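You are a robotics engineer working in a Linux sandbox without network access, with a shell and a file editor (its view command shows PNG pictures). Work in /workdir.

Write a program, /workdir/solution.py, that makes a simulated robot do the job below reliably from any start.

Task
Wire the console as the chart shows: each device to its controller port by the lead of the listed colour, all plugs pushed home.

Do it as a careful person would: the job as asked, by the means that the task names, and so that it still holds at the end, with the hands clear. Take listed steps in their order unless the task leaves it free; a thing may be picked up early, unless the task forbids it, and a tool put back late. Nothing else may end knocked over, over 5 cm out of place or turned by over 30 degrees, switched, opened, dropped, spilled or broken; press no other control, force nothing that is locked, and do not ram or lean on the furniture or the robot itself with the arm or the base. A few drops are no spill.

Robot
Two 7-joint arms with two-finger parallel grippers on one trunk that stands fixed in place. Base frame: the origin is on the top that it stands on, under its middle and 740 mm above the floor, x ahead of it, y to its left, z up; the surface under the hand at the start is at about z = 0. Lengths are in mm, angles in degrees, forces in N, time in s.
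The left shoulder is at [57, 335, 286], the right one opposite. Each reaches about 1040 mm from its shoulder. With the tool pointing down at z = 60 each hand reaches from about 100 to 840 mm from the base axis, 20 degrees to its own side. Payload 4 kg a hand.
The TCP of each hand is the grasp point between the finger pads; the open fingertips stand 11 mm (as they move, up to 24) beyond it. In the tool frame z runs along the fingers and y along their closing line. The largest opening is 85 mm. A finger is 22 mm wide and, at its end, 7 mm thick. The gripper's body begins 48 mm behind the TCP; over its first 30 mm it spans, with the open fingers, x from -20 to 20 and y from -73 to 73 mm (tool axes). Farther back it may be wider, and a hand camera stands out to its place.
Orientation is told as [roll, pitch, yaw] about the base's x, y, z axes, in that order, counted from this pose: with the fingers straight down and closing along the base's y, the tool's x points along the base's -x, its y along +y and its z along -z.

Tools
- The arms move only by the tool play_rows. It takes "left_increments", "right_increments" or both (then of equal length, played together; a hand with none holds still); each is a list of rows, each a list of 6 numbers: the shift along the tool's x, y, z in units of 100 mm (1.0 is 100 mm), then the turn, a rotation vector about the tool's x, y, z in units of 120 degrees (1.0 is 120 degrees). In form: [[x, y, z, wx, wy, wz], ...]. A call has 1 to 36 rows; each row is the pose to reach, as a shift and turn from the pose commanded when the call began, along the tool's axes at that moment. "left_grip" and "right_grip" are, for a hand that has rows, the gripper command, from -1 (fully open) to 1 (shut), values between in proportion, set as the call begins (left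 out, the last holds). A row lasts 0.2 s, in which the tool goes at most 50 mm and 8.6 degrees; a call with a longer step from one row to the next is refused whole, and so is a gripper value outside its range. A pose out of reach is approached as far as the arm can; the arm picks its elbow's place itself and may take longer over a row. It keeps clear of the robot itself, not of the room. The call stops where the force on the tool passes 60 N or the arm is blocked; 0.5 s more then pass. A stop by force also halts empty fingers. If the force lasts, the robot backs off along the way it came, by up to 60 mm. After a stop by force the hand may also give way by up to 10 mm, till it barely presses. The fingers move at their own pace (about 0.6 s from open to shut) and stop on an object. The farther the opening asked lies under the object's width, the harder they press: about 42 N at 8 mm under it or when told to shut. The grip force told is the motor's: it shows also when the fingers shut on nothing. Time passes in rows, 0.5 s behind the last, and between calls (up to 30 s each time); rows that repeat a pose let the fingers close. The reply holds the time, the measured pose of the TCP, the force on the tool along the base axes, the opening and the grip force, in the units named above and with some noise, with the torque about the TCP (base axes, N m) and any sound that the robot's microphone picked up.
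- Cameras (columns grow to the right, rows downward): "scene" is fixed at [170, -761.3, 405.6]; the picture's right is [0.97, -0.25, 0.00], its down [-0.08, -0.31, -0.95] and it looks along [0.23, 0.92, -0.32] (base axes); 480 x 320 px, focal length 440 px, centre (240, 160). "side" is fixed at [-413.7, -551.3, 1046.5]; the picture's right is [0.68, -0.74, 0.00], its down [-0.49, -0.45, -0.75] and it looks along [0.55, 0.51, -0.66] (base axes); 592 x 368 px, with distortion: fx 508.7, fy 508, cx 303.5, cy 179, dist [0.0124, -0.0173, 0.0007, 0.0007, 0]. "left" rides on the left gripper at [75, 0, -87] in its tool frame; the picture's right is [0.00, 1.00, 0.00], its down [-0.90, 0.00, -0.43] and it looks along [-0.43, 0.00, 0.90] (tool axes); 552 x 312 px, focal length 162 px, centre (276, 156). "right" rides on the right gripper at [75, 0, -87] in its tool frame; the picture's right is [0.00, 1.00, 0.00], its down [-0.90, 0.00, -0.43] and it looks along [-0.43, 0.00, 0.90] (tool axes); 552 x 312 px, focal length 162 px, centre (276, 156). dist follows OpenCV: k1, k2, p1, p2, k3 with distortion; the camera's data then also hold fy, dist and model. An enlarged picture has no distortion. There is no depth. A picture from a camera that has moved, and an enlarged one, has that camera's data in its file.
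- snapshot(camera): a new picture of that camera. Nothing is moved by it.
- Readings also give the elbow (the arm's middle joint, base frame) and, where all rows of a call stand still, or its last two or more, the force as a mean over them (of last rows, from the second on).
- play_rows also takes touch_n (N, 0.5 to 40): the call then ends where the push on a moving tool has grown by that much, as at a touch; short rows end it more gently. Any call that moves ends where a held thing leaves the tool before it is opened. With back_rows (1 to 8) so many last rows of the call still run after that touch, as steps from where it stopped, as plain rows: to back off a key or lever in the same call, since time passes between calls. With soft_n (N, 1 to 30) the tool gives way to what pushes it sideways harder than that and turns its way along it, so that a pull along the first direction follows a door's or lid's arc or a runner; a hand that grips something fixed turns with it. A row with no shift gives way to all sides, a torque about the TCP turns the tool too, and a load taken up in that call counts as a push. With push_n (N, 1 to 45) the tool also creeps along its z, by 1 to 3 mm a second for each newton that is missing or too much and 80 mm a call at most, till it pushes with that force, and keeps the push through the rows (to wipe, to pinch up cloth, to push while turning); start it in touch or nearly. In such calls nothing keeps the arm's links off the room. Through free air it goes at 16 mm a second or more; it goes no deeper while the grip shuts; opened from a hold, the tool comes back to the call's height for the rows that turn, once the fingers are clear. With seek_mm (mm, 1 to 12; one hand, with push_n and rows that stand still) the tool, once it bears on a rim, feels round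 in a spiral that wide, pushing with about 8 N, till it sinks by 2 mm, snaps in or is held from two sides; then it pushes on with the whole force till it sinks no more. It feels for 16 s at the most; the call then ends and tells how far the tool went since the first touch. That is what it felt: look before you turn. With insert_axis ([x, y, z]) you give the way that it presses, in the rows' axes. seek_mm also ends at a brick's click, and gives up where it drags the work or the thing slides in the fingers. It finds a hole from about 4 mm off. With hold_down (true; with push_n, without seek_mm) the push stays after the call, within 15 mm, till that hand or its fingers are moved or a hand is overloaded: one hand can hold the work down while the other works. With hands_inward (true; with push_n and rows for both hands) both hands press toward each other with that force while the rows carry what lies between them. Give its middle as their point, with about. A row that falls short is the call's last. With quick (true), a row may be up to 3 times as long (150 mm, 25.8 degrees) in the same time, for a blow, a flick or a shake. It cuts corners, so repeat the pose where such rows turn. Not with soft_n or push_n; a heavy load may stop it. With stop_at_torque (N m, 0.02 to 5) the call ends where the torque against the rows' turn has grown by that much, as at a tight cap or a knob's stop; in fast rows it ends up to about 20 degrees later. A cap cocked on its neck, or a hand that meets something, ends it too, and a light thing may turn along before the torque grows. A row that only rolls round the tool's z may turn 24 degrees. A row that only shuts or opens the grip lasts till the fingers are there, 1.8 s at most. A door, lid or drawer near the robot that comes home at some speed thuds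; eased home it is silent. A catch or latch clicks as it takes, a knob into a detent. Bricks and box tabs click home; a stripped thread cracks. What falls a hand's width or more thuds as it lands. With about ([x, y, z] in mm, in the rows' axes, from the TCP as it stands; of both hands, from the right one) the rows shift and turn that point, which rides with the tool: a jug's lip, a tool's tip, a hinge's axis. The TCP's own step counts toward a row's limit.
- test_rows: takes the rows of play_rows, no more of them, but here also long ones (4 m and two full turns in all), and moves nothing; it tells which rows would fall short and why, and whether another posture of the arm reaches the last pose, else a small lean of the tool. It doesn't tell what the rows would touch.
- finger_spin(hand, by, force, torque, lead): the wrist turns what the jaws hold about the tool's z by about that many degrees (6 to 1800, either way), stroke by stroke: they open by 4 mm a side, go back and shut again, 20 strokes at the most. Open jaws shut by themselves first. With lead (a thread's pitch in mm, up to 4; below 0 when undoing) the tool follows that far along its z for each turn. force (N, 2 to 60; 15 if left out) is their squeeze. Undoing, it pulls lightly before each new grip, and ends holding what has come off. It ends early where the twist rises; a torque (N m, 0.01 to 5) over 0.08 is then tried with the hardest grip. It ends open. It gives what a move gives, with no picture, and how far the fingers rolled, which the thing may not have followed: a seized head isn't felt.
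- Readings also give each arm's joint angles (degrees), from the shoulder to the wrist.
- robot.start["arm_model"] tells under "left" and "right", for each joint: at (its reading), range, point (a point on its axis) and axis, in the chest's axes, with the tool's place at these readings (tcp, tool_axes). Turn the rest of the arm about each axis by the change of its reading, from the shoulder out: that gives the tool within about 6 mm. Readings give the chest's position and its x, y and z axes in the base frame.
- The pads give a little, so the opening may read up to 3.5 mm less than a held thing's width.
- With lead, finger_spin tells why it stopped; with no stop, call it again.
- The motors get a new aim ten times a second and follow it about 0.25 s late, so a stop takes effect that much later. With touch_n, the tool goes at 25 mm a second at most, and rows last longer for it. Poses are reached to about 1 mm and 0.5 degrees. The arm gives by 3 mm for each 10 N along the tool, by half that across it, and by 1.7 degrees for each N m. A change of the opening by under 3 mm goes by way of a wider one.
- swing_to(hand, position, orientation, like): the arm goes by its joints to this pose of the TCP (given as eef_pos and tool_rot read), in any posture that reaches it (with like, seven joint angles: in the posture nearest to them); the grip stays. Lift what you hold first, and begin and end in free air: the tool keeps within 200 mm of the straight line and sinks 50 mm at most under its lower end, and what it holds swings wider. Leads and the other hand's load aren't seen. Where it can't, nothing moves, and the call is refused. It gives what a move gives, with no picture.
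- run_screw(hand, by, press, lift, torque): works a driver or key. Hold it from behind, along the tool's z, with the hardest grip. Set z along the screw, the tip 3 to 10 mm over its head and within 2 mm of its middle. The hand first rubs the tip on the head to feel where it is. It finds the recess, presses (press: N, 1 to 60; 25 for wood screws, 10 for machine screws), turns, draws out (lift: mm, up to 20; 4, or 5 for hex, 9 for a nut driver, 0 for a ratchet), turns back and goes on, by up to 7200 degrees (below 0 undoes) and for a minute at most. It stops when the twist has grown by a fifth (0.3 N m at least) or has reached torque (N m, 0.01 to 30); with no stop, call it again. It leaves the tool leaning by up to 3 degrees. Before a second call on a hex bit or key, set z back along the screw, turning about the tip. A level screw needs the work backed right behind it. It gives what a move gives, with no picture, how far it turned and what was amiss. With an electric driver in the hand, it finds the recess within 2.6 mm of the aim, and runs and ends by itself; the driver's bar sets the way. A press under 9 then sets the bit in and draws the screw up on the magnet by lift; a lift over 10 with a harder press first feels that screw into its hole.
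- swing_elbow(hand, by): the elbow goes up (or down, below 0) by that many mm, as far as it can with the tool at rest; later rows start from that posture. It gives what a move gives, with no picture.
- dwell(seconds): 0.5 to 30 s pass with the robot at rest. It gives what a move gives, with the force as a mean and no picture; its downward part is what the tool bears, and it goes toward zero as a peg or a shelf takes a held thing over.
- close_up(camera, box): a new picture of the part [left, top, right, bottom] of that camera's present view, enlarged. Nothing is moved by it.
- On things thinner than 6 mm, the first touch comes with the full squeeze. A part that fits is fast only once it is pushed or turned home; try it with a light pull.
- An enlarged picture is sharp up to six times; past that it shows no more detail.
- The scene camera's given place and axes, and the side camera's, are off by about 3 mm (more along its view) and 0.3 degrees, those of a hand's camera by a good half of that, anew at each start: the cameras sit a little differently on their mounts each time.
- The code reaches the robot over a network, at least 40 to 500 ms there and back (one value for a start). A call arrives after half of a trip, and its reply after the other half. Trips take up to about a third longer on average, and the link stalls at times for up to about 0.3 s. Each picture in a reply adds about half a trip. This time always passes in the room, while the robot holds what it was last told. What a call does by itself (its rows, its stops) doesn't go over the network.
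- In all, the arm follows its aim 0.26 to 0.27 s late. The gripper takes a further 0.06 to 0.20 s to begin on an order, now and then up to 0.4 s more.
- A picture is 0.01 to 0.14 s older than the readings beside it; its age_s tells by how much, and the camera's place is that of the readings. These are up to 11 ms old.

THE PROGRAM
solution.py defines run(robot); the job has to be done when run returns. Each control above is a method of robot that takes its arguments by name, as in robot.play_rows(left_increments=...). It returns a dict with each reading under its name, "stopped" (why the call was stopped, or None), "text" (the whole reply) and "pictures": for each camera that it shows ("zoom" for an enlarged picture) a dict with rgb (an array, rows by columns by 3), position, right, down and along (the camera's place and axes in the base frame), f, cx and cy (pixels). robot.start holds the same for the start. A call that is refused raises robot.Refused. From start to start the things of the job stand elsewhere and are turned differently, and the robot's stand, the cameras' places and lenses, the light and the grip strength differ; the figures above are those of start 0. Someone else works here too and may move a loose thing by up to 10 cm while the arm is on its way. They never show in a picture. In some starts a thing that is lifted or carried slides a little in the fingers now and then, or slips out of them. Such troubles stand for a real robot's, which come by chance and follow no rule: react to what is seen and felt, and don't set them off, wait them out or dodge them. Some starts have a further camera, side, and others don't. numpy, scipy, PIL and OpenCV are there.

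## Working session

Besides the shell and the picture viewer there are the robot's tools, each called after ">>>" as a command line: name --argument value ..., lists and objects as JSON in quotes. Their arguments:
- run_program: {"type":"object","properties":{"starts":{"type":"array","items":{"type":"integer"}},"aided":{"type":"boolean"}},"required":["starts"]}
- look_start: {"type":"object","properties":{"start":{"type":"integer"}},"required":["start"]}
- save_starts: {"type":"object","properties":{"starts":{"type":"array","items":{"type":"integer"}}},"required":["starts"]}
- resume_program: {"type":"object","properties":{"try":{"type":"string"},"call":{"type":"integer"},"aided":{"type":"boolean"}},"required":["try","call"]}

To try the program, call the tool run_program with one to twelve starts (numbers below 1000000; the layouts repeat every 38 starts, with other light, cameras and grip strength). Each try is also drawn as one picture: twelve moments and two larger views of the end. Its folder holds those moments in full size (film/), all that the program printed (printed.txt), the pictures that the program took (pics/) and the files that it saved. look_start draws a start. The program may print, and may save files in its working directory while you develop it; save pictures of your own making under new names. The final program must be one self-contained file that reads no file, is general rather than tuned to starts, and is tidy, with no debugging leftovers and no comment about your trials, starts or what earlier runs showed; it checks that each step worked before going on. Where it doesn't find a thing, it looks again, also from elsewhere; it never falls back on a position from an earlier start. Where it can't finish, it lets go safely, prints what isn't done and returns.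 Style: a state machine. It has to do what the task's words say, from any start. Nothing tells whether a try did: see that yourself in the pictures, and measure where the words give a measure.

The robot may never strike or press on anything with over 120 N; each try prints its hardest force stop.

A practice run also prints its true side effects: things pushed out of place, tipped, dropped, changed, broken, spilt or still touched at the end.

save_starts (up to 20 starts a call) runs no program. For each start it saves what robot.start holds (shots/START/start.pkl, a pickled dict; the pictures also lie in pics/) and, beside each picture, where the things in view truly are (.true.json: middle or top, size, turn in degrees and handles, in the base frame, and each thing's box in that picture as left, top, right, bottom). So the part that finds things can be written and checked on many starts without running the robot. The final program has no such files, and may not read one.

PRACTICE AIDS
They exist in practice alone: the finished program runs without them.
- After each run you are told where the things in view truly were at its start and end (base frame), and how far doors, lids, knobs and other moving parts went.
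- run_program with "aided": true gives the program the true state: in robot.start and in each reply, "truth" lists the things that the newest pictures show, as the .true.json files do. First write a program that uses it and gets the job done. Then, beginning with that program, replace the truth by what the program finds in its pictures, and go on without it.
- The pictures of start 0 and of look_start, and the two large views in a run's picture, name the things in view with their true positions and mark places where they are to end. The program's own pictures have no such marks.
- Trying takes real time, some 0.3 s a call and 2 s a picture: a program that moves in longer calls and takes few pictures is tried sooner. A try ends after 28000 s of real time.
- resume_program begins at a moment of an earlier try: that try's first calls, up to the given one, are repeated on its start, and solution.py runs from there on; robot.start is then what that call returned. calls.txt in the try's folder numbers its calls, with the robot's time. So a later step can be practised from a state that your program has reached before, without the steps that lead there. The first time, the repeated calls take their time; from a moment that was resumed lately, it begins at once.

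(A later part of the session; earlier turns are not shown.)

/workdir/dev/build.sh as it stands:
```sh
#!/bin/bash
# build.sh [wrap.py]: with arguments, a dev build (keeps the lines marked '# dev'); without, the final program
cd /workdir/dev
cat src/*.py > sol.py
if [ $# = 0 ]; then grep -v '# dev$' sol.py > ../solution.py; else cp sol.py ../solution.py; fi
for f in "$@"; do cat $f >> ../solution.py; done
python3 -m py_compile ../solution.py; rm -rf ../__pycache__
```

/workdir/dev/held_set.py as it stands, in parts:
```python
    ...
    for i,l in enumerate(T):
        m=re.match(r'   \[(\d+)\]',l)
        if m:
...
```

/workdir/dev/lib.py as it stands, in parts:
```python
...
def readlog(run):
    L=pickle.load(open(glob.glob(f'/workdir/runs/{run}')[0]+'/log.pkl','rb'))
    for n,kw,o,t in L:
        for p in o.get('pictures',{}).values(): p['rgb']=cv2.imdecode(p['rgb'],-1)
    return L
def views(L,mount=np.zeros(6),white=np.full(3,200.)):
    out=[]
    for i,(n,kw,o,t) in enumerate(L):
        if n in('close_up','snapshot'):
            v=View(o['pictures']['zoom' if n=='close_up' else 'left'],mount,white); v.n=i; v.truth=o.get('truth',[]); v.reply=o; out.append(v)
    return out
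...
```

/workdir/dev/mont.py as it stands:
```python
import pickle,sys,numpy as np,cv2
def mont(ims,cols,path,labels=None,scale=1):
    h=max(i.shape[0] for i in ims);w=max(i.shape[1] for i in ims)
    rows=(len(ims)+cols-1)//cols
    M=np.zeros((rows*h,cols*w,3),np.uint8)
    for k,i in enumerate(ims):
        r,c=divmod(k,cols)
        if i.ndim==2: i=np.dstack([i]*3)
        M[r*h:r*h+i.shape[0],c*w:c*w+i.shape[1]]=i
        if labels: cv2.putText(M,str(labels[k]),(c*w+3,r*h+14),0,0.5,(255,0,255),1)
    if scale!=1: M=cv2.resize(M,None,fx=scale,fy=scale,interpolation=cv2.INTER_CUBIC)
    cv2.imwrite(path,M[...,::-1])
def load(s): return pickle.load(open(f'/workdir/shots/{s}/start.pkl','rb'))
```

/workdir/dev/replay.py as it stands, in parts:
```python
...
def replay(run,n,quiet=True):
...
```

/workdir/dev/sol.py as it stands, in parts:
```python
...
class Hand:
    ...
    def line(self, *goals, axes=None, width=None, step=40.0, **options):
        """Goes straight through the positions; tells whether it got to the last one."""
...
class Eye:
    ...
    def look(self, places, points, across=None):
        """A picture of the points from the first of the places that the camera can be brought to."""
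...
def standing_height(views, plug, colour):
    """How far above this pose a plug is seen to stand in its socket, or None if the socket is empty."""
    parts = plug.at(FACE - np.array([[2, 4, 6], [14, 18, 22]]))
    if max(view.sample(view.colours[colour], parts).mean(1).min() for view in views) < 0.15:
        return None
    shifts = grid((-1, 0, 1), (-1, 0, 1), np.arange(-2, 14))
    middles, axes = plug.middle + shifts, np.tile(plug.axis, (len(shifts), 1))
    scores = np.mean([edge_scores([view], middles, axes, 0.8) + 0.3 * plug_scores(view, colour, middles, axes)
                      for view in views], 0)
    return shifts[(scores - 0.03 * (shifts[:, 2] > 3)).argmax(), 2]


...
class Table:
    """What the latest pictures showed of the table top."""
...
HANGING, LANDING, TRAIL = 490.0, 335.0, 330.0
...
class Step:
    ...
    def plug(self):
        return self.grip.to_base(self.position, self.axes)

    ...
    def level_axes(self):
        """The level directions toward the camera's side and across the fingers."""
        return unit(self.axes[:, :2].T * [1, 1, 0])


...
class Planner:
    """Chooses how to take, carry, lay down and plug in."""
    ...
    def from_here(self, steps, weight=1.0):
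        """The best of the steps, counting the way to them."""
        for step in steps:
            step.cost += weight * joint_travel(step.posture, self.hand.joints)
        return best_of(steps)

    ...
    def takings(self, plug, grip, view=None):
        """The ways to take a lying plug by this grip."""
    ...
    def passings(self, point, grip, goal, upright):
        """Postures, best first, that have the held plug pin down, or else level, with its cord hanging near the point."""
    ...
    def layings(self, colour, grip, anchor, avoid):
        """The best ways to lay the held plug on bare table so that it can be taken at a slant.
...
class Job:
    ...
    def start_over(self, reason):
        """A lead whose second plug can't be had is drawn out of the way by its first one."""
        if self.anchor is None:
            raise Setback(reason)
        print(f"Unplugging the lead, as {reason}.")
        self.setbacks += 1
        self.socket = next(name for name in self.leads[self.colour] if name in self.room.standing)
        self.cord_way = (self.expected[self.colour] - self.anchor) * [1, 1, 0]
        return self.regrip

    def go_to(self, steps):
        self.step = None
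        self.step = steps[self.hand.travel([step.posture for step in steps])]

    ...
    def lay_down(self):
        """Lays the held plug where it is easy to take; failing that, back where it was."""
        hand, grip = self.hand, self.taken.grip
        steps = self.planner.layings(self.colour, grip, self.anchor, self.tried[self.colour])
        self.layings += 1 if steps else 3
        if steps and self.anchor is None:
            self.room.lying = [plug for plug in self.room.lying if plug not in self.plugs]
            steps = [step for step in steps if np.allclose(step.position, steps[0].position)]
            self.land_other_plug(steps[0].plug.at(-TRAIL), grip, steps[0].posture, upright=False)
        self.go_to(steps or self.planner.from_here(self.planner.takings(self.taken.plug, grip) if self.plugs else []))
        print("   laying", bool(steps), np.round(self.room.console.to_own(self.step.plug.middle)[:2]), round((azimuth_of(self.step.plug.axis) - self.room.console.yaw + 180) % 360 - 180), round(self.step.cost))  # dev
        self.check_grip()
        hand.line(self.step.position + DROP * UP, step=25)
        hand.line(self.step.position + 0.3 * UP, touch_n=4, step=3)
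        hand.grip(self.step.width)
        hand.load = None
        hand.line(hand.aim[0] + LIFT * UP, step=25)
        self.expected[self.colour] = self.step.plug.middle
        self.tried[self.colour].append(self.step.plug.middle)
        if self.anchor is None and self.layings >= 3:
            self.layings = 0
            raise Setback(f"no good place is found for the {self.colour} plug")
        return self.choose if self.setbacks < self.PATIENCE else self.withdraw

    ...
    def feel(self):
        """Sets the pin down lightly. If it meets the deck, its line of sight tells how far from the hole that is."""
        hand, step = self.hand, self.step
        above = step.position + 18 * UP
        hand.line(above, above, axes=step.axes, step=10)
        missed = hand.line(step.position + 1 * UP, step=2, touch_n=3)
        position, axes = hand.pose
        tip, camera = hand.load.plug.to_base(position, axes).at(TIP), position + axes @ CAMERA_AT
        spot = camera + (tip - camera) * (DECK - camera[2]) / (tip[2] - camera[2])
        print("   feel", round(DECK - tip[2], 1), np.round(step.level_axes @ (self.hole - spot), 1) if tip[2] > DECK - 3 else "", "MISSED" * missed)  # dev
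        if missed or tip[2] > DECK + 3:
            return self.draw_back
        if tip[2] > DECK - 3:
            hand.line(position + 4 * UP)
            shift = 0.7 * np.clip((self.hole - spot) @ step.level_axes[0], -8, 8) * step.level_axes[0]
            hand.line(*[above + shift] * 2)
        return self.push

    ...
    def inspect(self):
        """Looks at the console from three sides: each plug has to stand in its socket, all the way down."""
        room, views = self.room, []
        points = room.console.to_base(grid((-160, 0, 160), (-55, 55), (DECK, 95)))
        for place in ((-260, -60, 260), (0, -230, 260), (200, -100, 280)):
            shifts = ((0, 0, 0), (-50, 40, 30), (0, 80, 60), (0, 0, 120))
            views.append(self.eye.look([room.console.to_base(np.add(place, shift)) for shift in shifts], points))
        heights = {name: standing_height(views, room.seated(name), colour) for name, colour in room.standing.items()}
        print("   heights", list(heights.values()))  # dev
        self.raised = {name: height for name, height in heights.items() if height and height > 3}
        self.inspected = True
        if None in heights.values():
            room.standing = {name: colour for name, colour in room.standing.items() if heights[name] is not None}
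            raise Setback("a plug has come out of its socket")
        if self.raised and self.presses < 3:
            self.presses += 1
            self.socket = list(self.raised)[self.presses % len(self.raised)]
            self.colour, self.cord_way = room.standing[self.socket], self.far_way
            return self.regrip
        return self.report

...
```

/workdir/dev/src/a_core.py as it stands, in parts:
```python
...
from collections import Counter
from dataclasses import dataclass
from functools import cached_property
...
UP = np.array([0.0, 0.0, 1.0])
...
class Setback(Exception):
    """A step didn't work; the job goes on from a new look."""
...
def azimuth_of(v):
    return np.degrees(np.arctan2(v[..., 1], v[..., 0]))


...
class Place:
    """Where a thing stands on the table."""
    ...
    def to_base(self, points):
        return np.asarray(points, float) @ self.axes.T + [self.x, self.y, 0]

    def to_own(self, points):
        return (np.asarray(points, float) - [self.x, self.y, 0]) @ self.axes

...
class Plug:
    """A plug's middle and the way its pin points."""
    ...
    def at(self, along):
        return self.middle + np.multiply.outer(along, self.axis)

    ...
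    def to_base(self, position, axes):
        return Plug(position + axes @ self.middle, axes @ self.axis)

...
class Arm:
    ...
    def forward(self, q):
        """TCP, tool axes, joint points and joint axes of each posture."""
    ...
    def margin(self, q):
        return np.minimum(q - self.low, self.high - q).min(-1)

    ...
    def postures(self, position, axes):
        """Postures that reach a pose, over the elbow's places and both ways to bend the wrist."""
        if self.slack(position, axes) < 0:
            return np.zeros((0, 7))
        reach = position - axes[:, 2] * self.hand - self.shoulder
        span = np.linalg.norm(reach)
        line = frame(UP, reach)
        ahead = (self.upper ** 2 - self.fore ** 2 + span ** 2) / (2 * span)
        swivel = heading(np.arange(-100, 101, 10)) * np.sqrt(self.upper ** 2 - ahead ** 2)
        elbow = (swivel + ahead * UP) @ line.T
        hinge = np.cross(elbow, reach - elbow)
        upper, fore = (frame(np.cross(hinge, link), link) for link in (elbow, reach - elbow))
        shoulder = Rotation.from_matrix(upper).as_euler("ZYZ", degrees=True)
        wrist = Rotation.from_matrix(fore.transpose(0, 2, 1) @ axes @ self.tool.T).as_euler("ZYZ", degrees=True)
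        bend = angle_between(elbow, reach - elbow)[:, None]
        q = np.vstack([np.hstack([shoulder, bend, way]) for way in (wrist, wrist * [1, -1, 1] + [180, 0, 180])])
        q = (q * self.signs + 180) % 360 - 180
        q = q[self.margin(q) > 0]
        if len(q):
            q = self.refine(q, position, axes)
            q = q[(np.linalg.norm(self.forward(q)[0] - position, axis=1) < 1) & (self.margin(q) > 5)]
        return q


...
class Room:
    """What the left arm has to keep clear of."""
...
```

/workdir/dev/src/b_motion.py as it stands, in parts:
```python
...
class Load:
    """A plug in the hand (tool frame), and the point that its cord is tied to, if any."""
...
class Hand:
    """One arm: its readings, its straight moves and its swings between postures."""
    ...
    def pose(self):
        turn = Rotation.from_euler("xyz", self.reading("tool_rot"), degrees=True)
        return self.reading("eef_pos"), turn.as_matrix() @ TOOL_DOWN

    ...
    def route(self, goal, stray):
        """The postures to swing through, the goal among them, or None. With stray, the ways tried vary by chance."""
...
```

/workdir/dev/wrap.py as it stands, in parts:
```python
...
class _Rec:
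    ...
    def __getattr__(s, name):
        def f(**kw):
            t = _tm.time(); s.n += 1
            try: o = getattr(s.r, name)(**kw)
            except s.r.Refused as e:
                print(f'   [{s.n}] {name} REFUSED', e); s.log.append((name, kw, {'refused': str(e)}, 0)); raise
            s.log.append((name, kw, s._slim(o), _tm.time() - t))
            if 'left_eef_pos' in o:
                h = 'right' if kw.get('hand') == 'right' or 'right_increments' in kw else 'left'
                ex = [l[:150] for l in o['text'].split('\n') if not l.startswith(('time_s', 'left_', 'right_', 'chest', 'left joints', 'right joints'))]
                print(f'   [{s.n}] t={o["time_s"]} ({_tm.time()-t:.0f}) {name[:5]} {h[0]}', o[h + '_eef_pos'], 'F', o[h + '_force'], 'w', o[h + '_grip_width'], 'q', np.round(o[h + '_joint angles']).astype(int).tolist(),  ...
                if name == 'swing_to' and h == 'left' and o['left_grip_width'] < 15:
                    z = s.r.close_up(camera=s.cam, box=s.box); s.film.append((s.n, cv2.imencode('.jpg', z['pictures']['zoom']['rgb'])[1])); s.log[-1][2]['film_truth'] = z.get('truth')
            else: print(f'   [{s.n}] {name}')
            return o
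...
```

```bash
cd /workdir/dev; cat > sub.py <<'EOF'
def sub(f,*pairs):
    s=open('/workdir/dev/src/'+f).read()
    for a,b in pairs:
        if isinstance(a,tuple):
            i=s.index(a[0]); j=s.index(a[1],i) if a[1] else len(s); s=s[:i]+b+s[j:]
        else:
            assert s.count(a)==1,(f,a,s.count(a)); s=s.replace(a,b)
    open('/workdir/dev/src/'+f,'w').write(s)
EOF
python3 - <<'EOF'
from sub import sub
sub('f_plugs.py',('for view in views) < 0.15:','for view in views) < 0.3:'))
sub('h_job.py',
('''        self.go_to(steps or self.planner.from_here(self.planner.takings(self.taken.plug, grip) if self.plugs else []))
''','''        elif not steps and self.taken.plug.axis[2] > -0.5:
            steps = self.planner.from_here(self.planner.takings(self.taken.plug, grip))
        self.go_to(steps)
'''),
('print("   laying", bool(steps),','print("   laying", self.layings,'),
('''            hand.line(position + 4 * UP)
            shift = 0.7 * np.clip((self.hole - spot) @ step.level_axes[0], -8, 8) * step.level_axes[0]
            hand.line(*[above + shift] * 2)
''','''            shift = 0.7 * np.clip((self.hole - spot) @ step.level_axes[0], -8, 8) * step.level_axes[0]
            hand.line(position + 5 * UP, *[position + 5 * UP + shift] * 2)
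'''),
('''        if self.anchor is None:
            raise Setback(reason)''','''        if self.anchor is None or self.setbacks >= self.PATIENCE:
            raise Setback(reason)'''),
('''            views.append(self.eye.look([room.console.to_base(np.add(place, shift)) for shift in shifts], points))
''','''            with suppress(Setback):
                views.append(self.eye.look([room.console.to_base(np.add(place, shift)) for shift in shifts], points))
        if len(views) < 2:
            raise Setback("the console can't be seen from two sides")
'''))
sub('a_core.py',('from dataclasses import','from contextlib import suppress\nfrom dataclasses import'))
EOF
./build.sh wrap.py; cat replay.py; python3 -m pyflakes sol.py 2>&1 | head
```

```text
# replay(run, n): runs that try's own solution.py against its log up to call n; returns (module, job)
import pickle,glob,types,sys,io,contextlib
import numpy as np, cv2
class Stop(BaseException): pass
def replay(run,n,quiet=True):
    d=glob.glob(f'/workdir/runs/{run}')[0]
    L=pickle.load(open(d+'/log.pkl','rb'))
    for _,kw,o,t in L:
        for p in o.get('pictures',{}).values(): p['rgb']=cv2.imdecode(p['rgb'],-1)
    M=types.ModuleType('old'); sys.modules['old']=M
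    exec(open(d+'/solution.py').read().split('# ======== DEV')[0],M.__dict__)
    class R:
        class Refused(Exception): pass
        start=L[0][2]; i=0
        def __getattr__(s,name):
            def f(**kw):
                s.i+=1
                if s.i>n or s.i>=len(L): raise Stop()
                assert L[s.i][0]==name,(s.i,L[s.i][0],name)
                if 'refused' in L[s.i][2]: raise s.Refused(L[s.i][2]['refused'])
                return L[s.i][2]
            return f
    job=M.Job(R())
    try:
        with contextlib.redirect_stdout(io.StringIO() if quiet else sys.stdout): job.run()
    except Stop: pass
    return M,job,L
python3.13: No module named pyflakes
```

```bash
cd /workdir/dev; grep -n "laying\|Taking" ../runs/011_start1/printed.txt | head -12; cat > t_lay.py <<'EOF'
from lib import *
from replay import replay
import sys,re
run=sys.argv[1]
T=open(f'/workdir/runs/{run}/printed.txt').read().split('\n')
ns=[]
for i,l in enumerate(T):
    if 'Taking' in l and 'False' in l: ns.append(int(re.search(r'\[(\d+)\]',[x for x in T[i:] if x.startswith('   [')][4])[1]))
for n in ns[:3]:
    M,j,L=replay(run,n)
    room=Room(); room.__dict__.update(j.room.__dict__)
    for k in('console','chart','wall'): p=getattr(j.room,k); setattr(room,k,Place(p.x,p.y,p.yaw))
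    room.lying=[Plug(p.middle,p.axis) for p in j.room.lying]
    class R: start=L[0][2]
    h=Hand(R,'left',room); h.reply=j.hand.reply; t=Table(); t.shares=j.table.shares
    P=Planner(room,t,h); g=j.taken.grip; g=Plug(g.middle,g.axis); h.load=Load(g,j.anchor)
    t0=time.time(); S=P.layings(j.colour,g,j.anchor,[])
    c=room.console
    print(n,j.colour,'anchor',j.anchor is not None,'from',c.to_own(j.taken.plug.middle),round(time.time()-t0,1),[(c.to_own(s.plug.middle)[:2].round().tolist(),round(float(azimuth_of(s.plug.axis)-c.yaw)%360),round(s.cost)) for s in S[:12:4]])
    if S and j.anchor is None:
        for p in (h.pose[0]*[1,1,0]+HANGING*UP,S[0].plug.at(-TRAIL)*[1,1,0]+HANGING*UP,S[0].plug.at(-TRAIL)*[1,1,0]+LANDING*UP):
            Q=P.passings(p,g,S[0].posture,False); v=next((v for q in Q if (v:=h.route(q,0)) is not None),None)
            print('   ',p,len(Q),None if v is None else v.round().tolist())
            if v is not None: h.reply={**h.reply,'left_joint angles':v[-1],'left_eef_pos':h.arm.forward(v[-1])[0][0]}
        print('   ',h.route(S[0].posture,0))
EOF
python3 t_lay.py 011_start1; python3 t_lay.py 011_start22
```

```text
27:Taking white at [-228.   38.] az 1 slant 35 cost 109 True
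85:Taking red at [-227.  -38.] az -7 slant 35 cost 133 True
132:Taking yellow at [-206. -175.] az -15 slant 130 cost 313 False
147:Taking yellow at [-252.  -77.] az 1 slant 130 cost 103 False
162:Taking yellow at [-295.  -15.] az 41 slant 110 cost 57 False
177:Taking yellow at [-239.   23.] az 28 slant 90 cost 53 False
195:Taking yellow at [-279.  161.] az 44 slant 50 cost 330 True
235:Taking yellow at [-201. -144.] az -95 slant 70 cost 107 FalseTraceback (most recent call last):
  File "/workdir/dev/t_lay.py", line 16, in <module>
    P=Planner(room,t,h); g=j.taken.grip; g=Plug(g.middle,g.axis); h.load=Load(g,j.anchor)
                           ^^^^^^^
AttributeError: 'Job' object has no attribute 'taken'. Did you mean: 'take'?
Traceback (most recent call last):
  File "/workdir/dev/t_lay.py", line 16, in <module>
    P=Planner(room,t,h); g=j.taken.grip; g=Plug(g.middle,g.axis); h.load=Load(g,j.anchor)
                           ^^^^^^^
AttributeError: 'Job' object has no attribute 'taken'. Did you mean: 'take'?
```

```bash
cd /workdir/dev; sed -i 's/g=j.taken.grip/g=j.step.grip/; s/j.taken.plug/j.step.plug/' t_lay.py; python3 t_lay.py 011_start1; python3 t_lay.py 011_start22
```

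```text
108 yellow anchor False from [-206.05 -174.88    6.5 ] 1.6 [([-280.0, -0.0], 334, 326), ([-300.0, 0.0], 334, 350), ([-300.0, 0.0], 334, 376)]
    [135.7 177.6 490. ] 6 [[-15.0, -3.0, -64.0, 98.0, -0.0, 109.0, -56.0], [-68.0, 41.0, -143.0, 77.0, -3.0, 108.0, 43.0]]
    [481.69 529.92 490.  ] 6 [[-87.0, 49.0, -118.0, 71.0, -20.0, 109.0, 49.0], [-112.0, 26.0, -87.0, 62.0, -30.0, 109.0, 55.0], [-88.0, 10.0, -40.0, 60.0, -31.0, 96.0, 61.0]]
    [481.69 529.92 335.  ] 6 [[8.0, 9.0, 0.0, 87.0, 40.0, 84.0, -92.0]]
    [[  42.49   15.34   11.1   113.83   35.39   74.1  -122.16]
 [  79.74   35.9    17.02  128.35   32.24   45.75 -152.34]]
121 yellow anchor False from [-251.68  -76.72    6.5 ] 1.5 [([-280.0, -0.0], 334, 304), ([-300.0, 0.0], 334, 330), ([-300.0, 0.0], 334, 354)]
    [239.2 217.7 490. ] 6 [[135.0, 39.0, 100.0, 103.0, 12.0, 99.0, -88.0], [163.0, 41.0, 151.0, 79.0, 1.0, 103.0, -31.0]]
    [481.69 529.92 490.  ] 6 [[127.0, 27.0, 135.0, 77.0, 15.0, 97.0, -38.0], [96.0, 8.0, 109.0, 70.0, 22.0, 85.0, -45.0]]
    [481.69 529.92 335.  ] 6 [[39.0, 10.0, 39.0, 88.0, 34.0, 79.0, -86.0]]
    [[  58.64   17.61   30.52  114.3    32.52   71.47 -119.2 ]
 [  79.74   35.9    17.02  128.35   32.24   45.75 -152.34]]
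134 yellow anchor False from [-295.04  -15.02    6.5 ] 0.6 [([-280.0, -0.0], 334, 381), ([-280.0, 20.0], 334, 412), ([-280.0, -0.0], 334, 423)]
    [303.4 257.7 490. ] 6 [[108.0, 26.0, 107.0, 103.0, -5.0, 94.0, -66.0], [153.0, 24.0, 165.0, 72.0, -11.0, 112.0, 6.0]]
    [481.69 529.92 490.  ] 6 [[95.0, 23.0, 122.0, 58.0, 10.0, 109.0, 9.0], [0.0, 7.0, 37.0, 51.0, -9.0, 104.0, 12.0]]
    [481.69 529.92 335.  ] 6 [[-37.0, 2.0, 0.0, 85.0, -12.0, 77.0, 38.0]]
    None
52 white anchor True from [219.98 -99.53   6.5 ] 5.8 [([340.0, 20.0], 357, 106), ([360.0, 60.0], 17, 110), ([360.0, 60.0], 17, 111)]
```

```bash
cd /workdir/dev; python3 - <<'EOF'
from sub import sub
sub('a_core.py',('''over the elbow's places and both ways to bend the wrist."""''','''over the elbow's places and both ways to bend the shoulder and the wrist."""'''),
('''        q = np.vstack([np.hstack([shoulder, bend, way]) for way in (wrist, wrist * [1, -1, 1] + [180, 0, 180])])
''','''        ways = [(angles, angles * [1, -1, 1] + [180, 0, 180]) for angles in (shoulder, wrist)]
        q = np.vstack([np.hstack([first, bend, last]) for first, last in itertools.product(*ways)])
'''),
('''        q = q[self.margin(q) > 0]
''','''        q = q[(self.margin(q) > 0) & (np.abs(q[:, 2]) < 95)]
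'''))
EOF
./build.sh wrap.py; python3 t_lay.py 011_start1; python3 -c "
from lib import *
L=readlog('011_start1'); print(L[0][2]['arm_model']['left']['range'])"
```

```text
108 yellow anchor False from [-206.05 -174.88    6.5 ] 1.4 [([-280.0, -0.0], 334, 326), ([-300.0, 0.0], 334, 350), ([-300.0, 0.0], 334, 376)]
    [135.7 177.6 490. ] 6 [[88.0, -13.0, 2.0, 113.0, 9.0, 94.0, -97.0], [69.0, -38.0, -20.0, 84.0, 17.0, 104.0, -40.0]]
    [481.69 529.92 490.  ] 6 [[55.0, -37.0, 10.0, 84.0, 26.0, 100.0, -41.0], [48.0, -14.0, 39.0, 77.0, 37.0, 84.0, -42.0]]
    [481.69 529.92 335.  ] 6 [[39.0, 10.0, 39.0, 88.0, 34.0, 79.0, -86.0]]
    [[  58.64   17.61   30.52  114.3    32.52   71.47 -119.2 ]
 [  79.74   35.9    17.02  128.35   32.24   45.75 -152.34]]
121 yellow anchor False from [-251.68  -76.72    6.5 ] 1.8 [([-280.0, -0.0], 334, 304), ([-300.0, 0.0], 334, 330), ([-300.0, 0.0], 334, 354)]
    [239.2 217.7 490. ] 6 [[65.0, -12.0, 11.0, 111.0, 12.0, 90.0, -88.0], [48.0, -37.0, -11.0, 86.0, 17.0, 97.0, -31.0]]
    [481.69 529.92 490.  ] 6 [[48.0, -14.0, 39.0, 77.0, 37.0, 84.0, -42.0]]
    [481.69 529.92 335.  ] 6 [[39.0, 10.0, 39.0, 88.0, 34.0, 79.0, -86.0]]
    [[  58.64   17.61   30.52  114.3    32.52   71.47 -119.2 ]
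 [  79.74   35.9    17.02  128.35   32.24   45.75 -152.34]]
134 yellow anchor False from [-295.04  -15.02    6.5 ] 0.6 [([-280.0, -0.0], 334, 381), ([-280.0, 20.0], 334, 412), ([-280.0, -0.0], 334, 423)]
    [303.4 257.7 490. ] 6 [[39.0, -5.0, 24.0, 105.0, -1.0, 90.0, -68.0], [25.0, -21.0, 5.0, 72.0, 2.0, 109.0, 1.0]]
    [481.69 529.92 490.  ] 6 [[0.0, 7.0, 37.0, 51.0, -9.0, 104.0, 12.0]]
    [481.69 529.92 335.  ] 6 [[-28.0, -1.0, 0.0, 88.0, -3.0, 73.0, 9.0]]
    None
[[-175.0, 175.0], [-126.0, 126.0], [-175.0, 175.0], [2.0, 145.0], [-175.0, 175.0], [-117.0, 117.0], [-175.0, 175.0]]
```

>>> run_program --starts '[1,3,7,9,11,12,14,22]'

```text
start 1: the program ran to its end; ended at 1441 s after 727 calls; force stops 0; side effects: none; picture: runs/013_start1/film.png
truly, at the start (base frame, mm): green lead middle [395.0, 304.0, 2.0]; green plug middle [386.0, 185.0, 7.0], turned -6.0 degrees; green plug middle [421.0, 188.0, 7.0], turned 2.0 degrees; yellow lead middle [158.0, 297.0, 2.0]; yellow plug middle [104.0, 192.0, 7.0], turned -27.0 degrees; yellow plug middle [137.0, 180.0, 7.0], turned -53.0 degrees; blue lead middle [542.0, 300.0, 2.0]; blue plug middle [527.0, 181.0, 7.0], turned -175.0 degrees; blue plug middle [562.0, 182.0, 7.0], turned -6.0 degrees; white lead middle [339.0, 307.0, 2.0]; white plug middle [316.0, 191.0, 7.0], turned -162.0 degrees; white plug middle [351.0, 188.0, 7.0], turned -10.0 degrees; red lead middle [281.0, 311.0, 2.0]; red plug middle [240.0, 198.0, 7.0], turned -106.0 degrees; red plug middle [274.0, 191.0, 7.0], turned -15.0 degrees; wiring console middle [297.0, -37.0, 32.0], turned -94.0 degrees
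truly, at the end (base frame, mm): green lead middle [288.0, 80.0, 66.0]; green plug middle [264.0, 62.0, 60.0], turned 166.0 degrees; green plug middle [345.0, 84.0, 58.0], turned -129.0 degrees; yellow lead middle [277.0, 32.0, 68.0]; yellow plug middle [341.0, 22.0, 58.0], turned -55.0 degrees; yellow plug middle [259.0, -12.0, 58.0], turned -18.0 degrees; blue lead middle [318.0, 57.0, 87.0]; blue plug middle [266.0, 99.0, 58.0], turned 39.0 degrees; blue plug middle [337.0, -39.0, 58.0], turned 18.0 degrees; white lead middle [248.0, -135.0, 69.0]; white plug middle [333.0, -101.0, 58.0], turned -94.0 degrees; white plug middle [251.0, -130.0, 58.0], turned -73.0 degrees; red lead middle [253.0, -134.0, 75.0]; red plug middle [329.0, -163.0, 58.0], turned 143.0 degrees; red plug middle [256.0, -57.0, 58.0], turned 172.0 degrees; wiring console middle [297.0, -37.0, 32.0], turned -94.0 degrees
truly, parts that move: door lever turns from 0 (shut) to 40 (open) degrees: -0 at the start, -0 to -0 on the way, -0 at the end
                                                                                                                                                                                                                                                                                                                                                                                                                                                                                                                                                                                                                                                                                                                                                                                                                                                                                                                                                                                                                                                                                                                                                                                                                                                                                                                                                                                                               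                                                                                                                                                                                                                                                                                                                                                                                                                                                                                                                                                                                                                                                                                                                                                                                                                                                                                                                                                                                                                                                                                                                                                                         real 2196 s

start 3: the program ran to its end; ended at 798 s after 403 calls; force stops 0; side effects: none; picture: runs/013_start3/film.png
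truly, at the start (base frame, mm): green lead middle [386.0, 539.0, 3.0]; green plug middle [389.0, 422.0, 7.0], turned -171.0 degrees; green plug middle [423.0, 424.0, 7.0], turned -168.0 degrees; yellow lead middle [216.0, 536.0, 3.0]; yellow plug middle [165.0, 430.0, 6.0], turned 164.0 degrees; yellow plug middle [198.0, 418.0, 6.0], turned 163.0 degrees; blue lead middle [507.0, 562.0, 2.0]; blue plug middle [509.0, 443.0, 7.0], turned -167.0 degrees; blue plug middle [543.0, 448.0, 7.0], turned 2.0 degrees; white lead middle [334.0, 559.0, 3.0]; white plug middle [316.0, 432.0, 7.0], turned -54.0 degrees; white plug middle [350.0, 451.0, 7.0], turned 177.0 degrees; red lead middle [239.0, 577.0, 6.0]; red plug middle [246.0, 458.0, 7.0], turned -176.0 degrees; red plug middle [279.0, 465.0, 6.0], turned -171.0 degrees; wiring chart middle [572.0, 171.0, 133.0], turned -89.0 degrees
truly, at the end (base frame, mm): green lead middle [289.0, 269.0, 81.0]; green plug middle [340.0, 306.0, 58.0], turned -96.0 degrees; green plug middle [257.0, 289.0, 58.0], turned -45.0 degrees; yellow lead middle [243.0, 185.0, 82.0]; yellow plug middle [332.0, 244.0, 58.0], turned -1.0 degrees; yellow plug middle [248.0, 215.0, 58.0], turned -178.0 degrees; blue lead middle [303.0, 239.0, 65.0]; blue plug middle [324.0, 183.0, 58.0], turned 176.0 degrees; blue plug middle [262.0, 326.0, 58.0], turned -85.0 degrees; white lead middle [257.0, 84.0, 65.0]; white plug middle [232.0, 97.0, 58.0], turned 69.0 degrees; white plug middle [316.0, 122.0, 58.0], turned -93.0 degrees; red lead middle [243.0, 83.0, 74.0]; red plug middle [242.0, 171.0, 58.0], turned 30.0 degrees; red plug middle [308.0, 60.0, 58.0], turned 178.0 degrees; wiring console middle [284.0, 188.0, 32.0], turned -97.0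 degrees
                                                                                                                                                                                                                                                                                                                                                                                                                                                                                                                                                                                                                                                                                                                                                                                                                                                                                                                                                                                                                                                                                                                                                                                                                                                                                                                                                                                                                                                                                                                                                                                                                                                                                                                                                                                                                                                                                                                                                                                                                                                                                                                                                                                                                                                                                                                                                                                                                                                                                       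                                                                                                 real 1086 s

start 7: the program ran to its end; ended at 1026 s after 500 calls; force stops 0; side effects: none; picture: runs/013_start7/film.png
truly, at the start (base frame, mm): green lead middle [410.0, 395.0, 2.0]; green plug middle [391.0, 277.0, 7.0], turned -137.0 degrees; green plug middle [426.0, 277.0, 7.0], turned -5.0 degrees; yellow lead middle [186.0, 365.0, 2.0]; yellow plug middle [139.0, 255.0, 7.0], turned -28.0 degrees; yellow plug middle [173.0, 246.0, 7.0], turned -28.0 degrees; blue lead middle [501.0, 399.0, 2.0]; blue plug middle [522.0, 282.0, 7.0], turned -158.0 degrees; blue plug middle [555.0, 293.0, 7.0], turned 12.0 degrees; white lead middle [317.0, 367.0, 2.0]; white plug middle [323.0, 247.0, 7.0], turned -65.0 degrees; white plug middle [357.0, 254.0, 7.0], turned 7.0 degrees; red lead middle [254.0, 406.0, 2.0]; red plug middle [229.0, 289.0, 7.0], turned -157.0 degrees; red plug middle [263.0, 287.0, 7.0], turned -7.0 degrees; wiring chart middle [559.0, 21.0, 133.0], turned -93.0 degrees
truly, at the end (base frame, mm): green lead middle [311.0, 166.0, 86.0]; green plug middle [283.0, 118.0, 58.0], turned 145.0 degrees; green plug middle [366.0, 134.0, 58.0], turned 62.0 degrees; yellow lead middle [277.0, -1.0, 88.0]; yellow plug middle [272.0, 45.0, 58.0], turned -94.0 degrees; yellow plug middle [357.0, 72.0, 58.0], turned -122.0 degrees; blue lead middle [308.0, 75.0, 75.0]; blue plug middle [288.0, 155.0, 58.0], turned 115.0 degrees; blue plug middle [348.0, 11.0, 58.0], turned 57.0 degrees; white lead middle [265.0, -41.0, 70.0]; white plug middle [255.0, -73.0, 58.0], turned 24.0 degrees; white plug middle [339.0, -50.0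, 58.0], turned -107.0 degrees; red lead middle [268.0, -52.0, 67.0]; red plug middle [266.0, 0.0, 58.0], turned 69.0 degrees; red plug middle [330.0, -112.0, 58.0], turned -21.0 degrees; wiring console middle [309.0, 17.0, 32.0], turned -98.0 degrees
truly, parts that move: door lever turns from 0 (shut) to 40 (open) degrees: -0 at the start, -0 to -0 on the way, -0 at the end
                                                                                                                                                                                                                                                                                                                                                                                                                                                                                                                                                                                                                                                                                                                                                                                                                                                                                                                                                                                                                                                                                                                                                                                                                                                                                                                                                                                                                                                                                                                                                                                                                                                                                                                                                                                                                                                                                                                                                                                                                                                                                                   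                                                                                                                                                                                                                                                                                                                                                                                                                                                                                     real 1400 s

start 9: the program ran to its end; ended at 1057 s after 520 calls; force stops 0; side effects: none; picture: runs/013_start9/film.png
truly, at the start (base frame, mm): green lead middle [398.0, 509.0, 3.0]; green plug middle [390.0, 388.0, 6.0], turned -175.0 degrees; green plug middle [422.0, 394.0, 6.0], turned -173.0 degrees; yellow lead middle [131.0, 522.0, 2.0]; yellow plug middle [146.0, 404.0, 7.0], turned 7.0 degrees; yellow plug middle [180.0, 414.0, 7.0], turned -18.0 degrees; blue lead middle [428.0, 515.0, 5.0]; blue plug middle [474.0, 403.0, 6.0], turned -152.0 degrees; blue plug middle [504.0, 425.0, 6.0], turned -153.0 degrees; white lead middle [338.0, 501.0, 2.0]; white plug middle [323.0, 383.0, 7.0], turned -85.0 degrees; white plug middle [358.0, 383.0, 7.0], turned -5.0 degrees; red lead middle [264.0, 511.0, 2.0]; red plug middle [242.0, 394.0, 7.0], turned -158.0 degrees; red plug middle [277.0, 392.0, 7.0], turned -6.0 degrees; wiring chart middle [551.0, 58.0, 133.0], turned -84.0 degrees
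truly, at the end (base frame, mm): green lead middle [272.0, 270.0, 73.0]; green plug middle [263.0, 218.0, 58.0], turned -1.0 degrees; green plug middle [347.0, 231.0, 58.0], turned -146.0 degrees; yellow lead middle [286.0, 132.0, 73.0]; yellow plug middle [250.0, 146.0, 58.0], turned 48.0 degrees; yellow plug middle [336.0, 169.0, 58.0], turned 63.0 degrees; blue lead middle [282.0, 204.0, 93.0]; blue plug middle [324.0, 109.0, 58.0], turned 139.0 degrees; blue plug middle [270.0, 255.0, 58.0], turned 119.0 degrees; white lead middle [316.0, -12.0, 70.0]; white plug middle [313.0, 48.0, 58.0], turned 22.0 degrees; white plug middle [228.0, 29.0, 58.0], turned -99.0 degrees; red lead middle [211.0, 13.0, 83.0]; red plug middle [301.0, -13.0, 58.0], turned -170.0 degrees; red plug middle [241.0, 101.0, 58.0], turned -13.0 degrees; wiring console middle [285.0, 116.0, 32.0], turned -101.0 degrees
                                                                                                                                                                                                                                                                                                                                                                                                                                                                                                                                                                                                                                                                                                                                                                                                                                                                                                                                                                                                                                                                                                                                                                                                                                                                                                                                                                                                                                                                                                                                                 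                                                                                                                                                                                                                                                                                                                                                                                                                                                                                                                                                                                                                                                                                                                                                                                                                                                                                                                                                                                                                                       real 1464 s

start 11: the program ran to its end; ended at 811 s after 411 calls; force stops 0; side effects: none; picture: runs/013_start11/film.png
truly, at the start (base frame, mm): green lead middle [572.0, 209.0, 2.0]; green plug middle [478.0, 135.0, 7.0], turned -180.0 degrees; green plug middle [504.0, 111.0, 7.0], turned -47.0 degrees; yellow lead middle [362.0, 397.0, 2.0]; yellow plug middle [270.0, 322.0, 7.0], turned -50.0 degrees; yellow plug middle [296.0, 298.0, 7.0], turned -76.0 degrees; blue lead middle [639.0, 83.0, 2.0]; blue plug middle [526.0, 42.0, 7.0], turned 122.0 degrees; blue plug middle [543.0, 12.0, 7.0], turned -69.0 degrees; white lead middle [533.0, 276.0, 3.0]; white plug middle [454.0, 200.0, 7.0], turned -9.0 degrees; white plug middle [468.0, 169.0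, 7.0], turned -46.0 degrees; red lead middle [474.0, 275.0, 3.0]; red plug middle [368.0, 215.0, 6.0], turned -56.0 degrees; red plug middle [392.0, 192.0, 7.0], turned -53.0 degrees; wiring console middle [256.0, 17.0, 32.0], turned -131.0 degrees
truly, at the end (base frame, mm): green lead middle [291.0, 100.0, 75.0]; green plug middle [368.0, 85.0, 58.0], turned 33.0 degrees; green plug middle [289.0, 116.0, 58.0], turned 158.0 degrees; yellow lead middle [276.0, 97.0, 64.0]; yellow plug middle [241.0, 60.0, 58.0], turned 135.0 degrees; yellow plug middle [327.0, 38.0, 58.0], turned 16.0 degrees; blue lead middle [347.0, 59.0, 77.0]; blue plug middle [313.0, 144.0, 58.0], turned 78.0 degrees; blue plug middle [287.0, -9.0, 58.0], turned -8.0 degrees; white lead middle [165.0, -96.0, 53.0]; white plug middle [163.0, -30.0, 58.0], turned -148.0 degrees; white plug middle [246.0, -56.0, 58.0], turned -90.0 degrees; red lead middle [152.0, -38.0, 83.0]; red plug middle [211.0, 26.0, 58.0], turned 58.0 degrees; red plug middle [206.0, -103.0, 58.0], turned -123.0 degrees; wiring console middle [256.0, 17.0, 32.0], turned -131.0 degrees
                                                                                                                                                                                                                                                                                                                                                                                                                                                                                                                                                                                                                                                                                                                                                                                                                                                                                                                                                                                                                                                                                                                                                                                                                                                                                            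                                                                                                                                                                                                                                                                                                                                                                                                                                                                                                                                                                                                                                                                                                                                                                                                                                                                                                                                                                                                                                                                                                                                                                                                                                                                                            real 1154 s

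start 12: the program ran to its end; ended at 367 s after 206 calls; force stops 0; side effects: red lead a is still touched; picture: runs/013_start12/film.png
truly, at the start (base frame, mm): green lead middle [542.0, 266.0, 2.0]; green plug middle [453.0, 188.0, 7.0], turned -177.0 degrees; green plug middle [479.0, 165.0, 7.0], turned -45.0 degrees; yellow lead middle [399.0, 486.0, 2.0]; yellow plug middle [340.0, 383.0, 7.0], turned -35.0 degrees; yellow plug middle [373.0, 370.0, 7.0], turned -34.0 degrees; blue lead middle [620.0, 217.0, 2.0]; blue plug middle [521.0, 151.0, 7.0], turned 136.0 degrees; blue plug middle [544.0, 125.0, 7.0], turned -55.0 degrees; white lead middle [516.0, 325.0, 2.0]; white plug middle [420.0, 254.0, 7.0], turned -109.0 degrees; white plug middle [445.0, 229.0, 7.0], turned -50.0 degrees; red lead middle [431.0, 379.0, 2.0]; red plug middle [331.0, 314.0, 7.0], turned 156.0 degrees; red plug middle [354.0, 288.0, 7.0], turned -52.0 degrees; wiring chart middle [381.0, -155.0, 133.0], turned -136.0 degrees
truly, at the end (base frame, mm): green lead middle [542.0, 266.0, 2.0]; green plug middle [453.0, 188.0, 7.0], turned -177.0 degrees; green plug middle [479.0, 165.0, 7.0], turned -45.0 degrees; yellow lead middle [399.0, 486.0, 2.0]; yellow plug middle [340.0, 383.0, 7.0], turned -35.0 degrees; yellow plug middle [373.0, 370.0, 7.0], turned -34.0 degrees; blue lead middle [620.0, 217.0, 2.0]; blue plug middle [521.0, 151.0, 7.0], turned 136.0 degrees; blue plug middle [544.0, 125.0, 7.0], turned -55.0 degrees; white lead middle [145.0, -2.0, 55.0]; white plug middle [142.0, 69.0, 58.0], turned -178.0 degrees; white plug middle [218.0, 27.0, 58.0], turned -93.0 degrees; red lead middle [206.0, 1.0, 66.0]; red plug middle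 [198.0, 113.0, 60.0], turned -160.0 degrees; red plug middle [169.0, -11.0, 58.0], turned -131.0 degrees; wiring console middle [242.0, 97.0, 32.0], turned -142.0 degrees
                                                                                                                                                                                                                                                                                                                                                                                                                                                                                                                                                                                                                                                                                                                                                                                                                                                                                                                                                                                                                                                                                                                                                                                                                                                                                                                                                                                                                                                                                                                                                                                                                                                                                                                                                                                                                                                                                                                                                                                                                                                                                                                                                                                                                                                                                                                    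                                                                                                                                                                                                                                                                     real 553 s

start 14: the program ran to its end; ended at 1243 s after 596 calls; force stops 0; side effects: none; picture: runs/013_start14/film.png
truly, at the start (base frame, mm): green lead middle [403.0, 317.0, 2.0]; green plug middle [384.0, 199.0, 7.0], turned -137.0 degrees; green plug middle [418.0, 199.0, 7.0], turned -5.0 degrees; yellow lead middle [221.0, 293.0, 3.0]; yellow plug middle [175.0, 178.0, 6.0], turned -19.0 degrees; yellow plug middle [206.0, 180.0, 6.0], turned -13.0 degrees; blue lead middle [494.0, 289.0, 2.0]; blue plug middle [456.0, 176.0, 7.0], turned 173.0 degrees; blue plug middle [490.0, 170.0, 7.0], turned -17.0 degrees; white lead middle [337.0, 288.0, 2.0]; white plug middle [313.0, 171.0, 7.0], turned -139.0 degrees; white plug middle [348.0, 169.0, 7.0], turned -7.0 degrees; red lead middle [265.0, 295.0, 3.0]; red plug middle [248.0, 177.0, 7.0], turned -179.0 degrees; red plug middle [282.0, 177.0, 7.0], turned -73.0 degrees; wiring console middle [303.0, -46.0, 32.0], turned -88.0 degrees
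truly, at the end (base frame, mm): green lead middle [237.0, 60.0, 70.0]; green plug middle [339.0, 80.0, 58.0], turned 176.0 degrees; green plug middle [260.0, 50.0, 58.0], turned -153.0 degrees; yellow lead middle [266.0, -35.0, 88.0]; yellow plug middle [341.0, 18.0, 58.0], turned 59.0 degrees; yellow plug middle [262.0, -24.0, 58.0], turned 15.0 degrees; blue lead middle [281.0, -2.0, 95.0]; blue plug middle [343.0, -44.0, 58.0], turned 4.0 degrees; blue plug middle [259.0, 87.0, 58.0], turned 38.0 degrees; white lead middle [320.0, -188.0, 57.0]; white plug middle [266.0, -143.0, 58.0], turned 158.0 degrees; white plug middle [345.0, -106.0, 58.0], turned -81.0 degrees; red lead middle [261.0, -140.0, 71.0]; red plug middle [264.0, -69.0, 58.0], turned 35.0 degrees; red plug middle [347.0, -168.0, 58.0], turned -74.0 degrees; wiring console middle [303.0, -46.0, 32.0], turned -88.0 degrees
truly, parts that move: door lever turns from 0 (shut) to 40 (open) degrees: -0 at the start, -0 to -0 on the way, -0 at the end
                                                                                                                                                                                                                                                                                                                                                                                                                                                                                                                                                                                                                                                                                                                                                                                                                                                                                                                                                                                                                                                                                                                                                                                                                                                                                                                                                                                                                  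                                                                                                                                                                                                                                                                                                                                                                                                                                                                                                                                                                                                                                                                                                                                                                                                                                                                                                                                                                                                                                                                                                                                                                      real 1592 s

start 22: the program ran to its end; ended at 1107 s after 512 calls; force stops 0; side effects: none; picture: runs/013_start22/film.png
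truly, at the start (base frame, mm): green lead middle [404.0, 453.0, 2.0]; green plug middle [383.0, 335.0, 7.0], turned -138.0 degrees; green plug middle [418.0, 335.0, 7.0], turned -6.0 degrees; yellow lead middle [206.0, 433.0, 6.0]; yellow plug middle [161.0, 330.0, 6.0], turned -26.0 degrees; yellow plug middle [190.0, 314.0, 6.0], turned -5.0 degrees; blue lead middle [515.0, 426.0, 2.0]; blue plug middle [528.0, 307.0, 7.0], turned -162.0 degrees; blue plug middle [561.0, 316.0, 7.0], turned 7.0 degrees; white lead middle [324.0, 468.0, 3.0]; white plug middle [319.0, 360.0, 7.0], turned 166.0 degrees; white plug middle [351.0, 343.0, 7.0], turned 2.0 degrees; red lead middle [284.0, 442.0, 3.0]; red plug middle [248.0, 318.0, 6.0], turned -13.0 degrees; red plug middle [283.0, 334.0, 6.0], turned -18.0 degrees; wiring console middle [298.0, 70.0, 32.0], turned -77.0 degrees
truly, at the end (base frame, mm): green lead middle [317.0, 149.0, 86.0]; green plug middle [309.0, 200.0, 58.0], turned 84.0 degrees; green plug middle [237.0, 155.0, 58.0], turned -39.0 degrees; yellow lead middle [299.0, 47.0, 88.0]; yellow plug middle [323.0, 140.0, 58.0], turned 75.0 degrees; yellow plug middle [254.0, 83.0, 58.0], turned 35.0 degrees; blue lead middle [263.0, 188.0, 70.0]; blue plug middle [337.0, 80.0, 58.0], turned -162.0 degrees; blue plug middle [229.0, 191.0, 58.0], turned 20.0 degrees; white lead middle [273.0, 19.0, 69.0]; white plug middle [352.0, 19.0, 58.0], turned -164.0 degrees; white plug middle [282.0, -33.0, 58.0], turned 10.0 degrees; red lead middle [337.0, 402.0, 2.0]; red plug middle [252.0, 322.0, 7.0], turned -39.0 degrees; red plug middle [261.0, 311.0, 7.0], turned 163.0 degrees; wiring console middle [298.0, 70.0, 32.0], turned -77.0 degrees
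                                                                                                                                                                                                                                                                                                                                                                                                                                                                                                                                                                                                                                                                                                                                                                                                                                                                                                                                                                                                                                                                                                                                                                                                                                                                                                                                                                                                                                                                                                                                                                                                                                                                                                                                                                                                                                                                                                                                                                                                                                                                                                                                                                                                                                                                                                                                                                                                                                                                                                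                                                                                        real 1531 s
```

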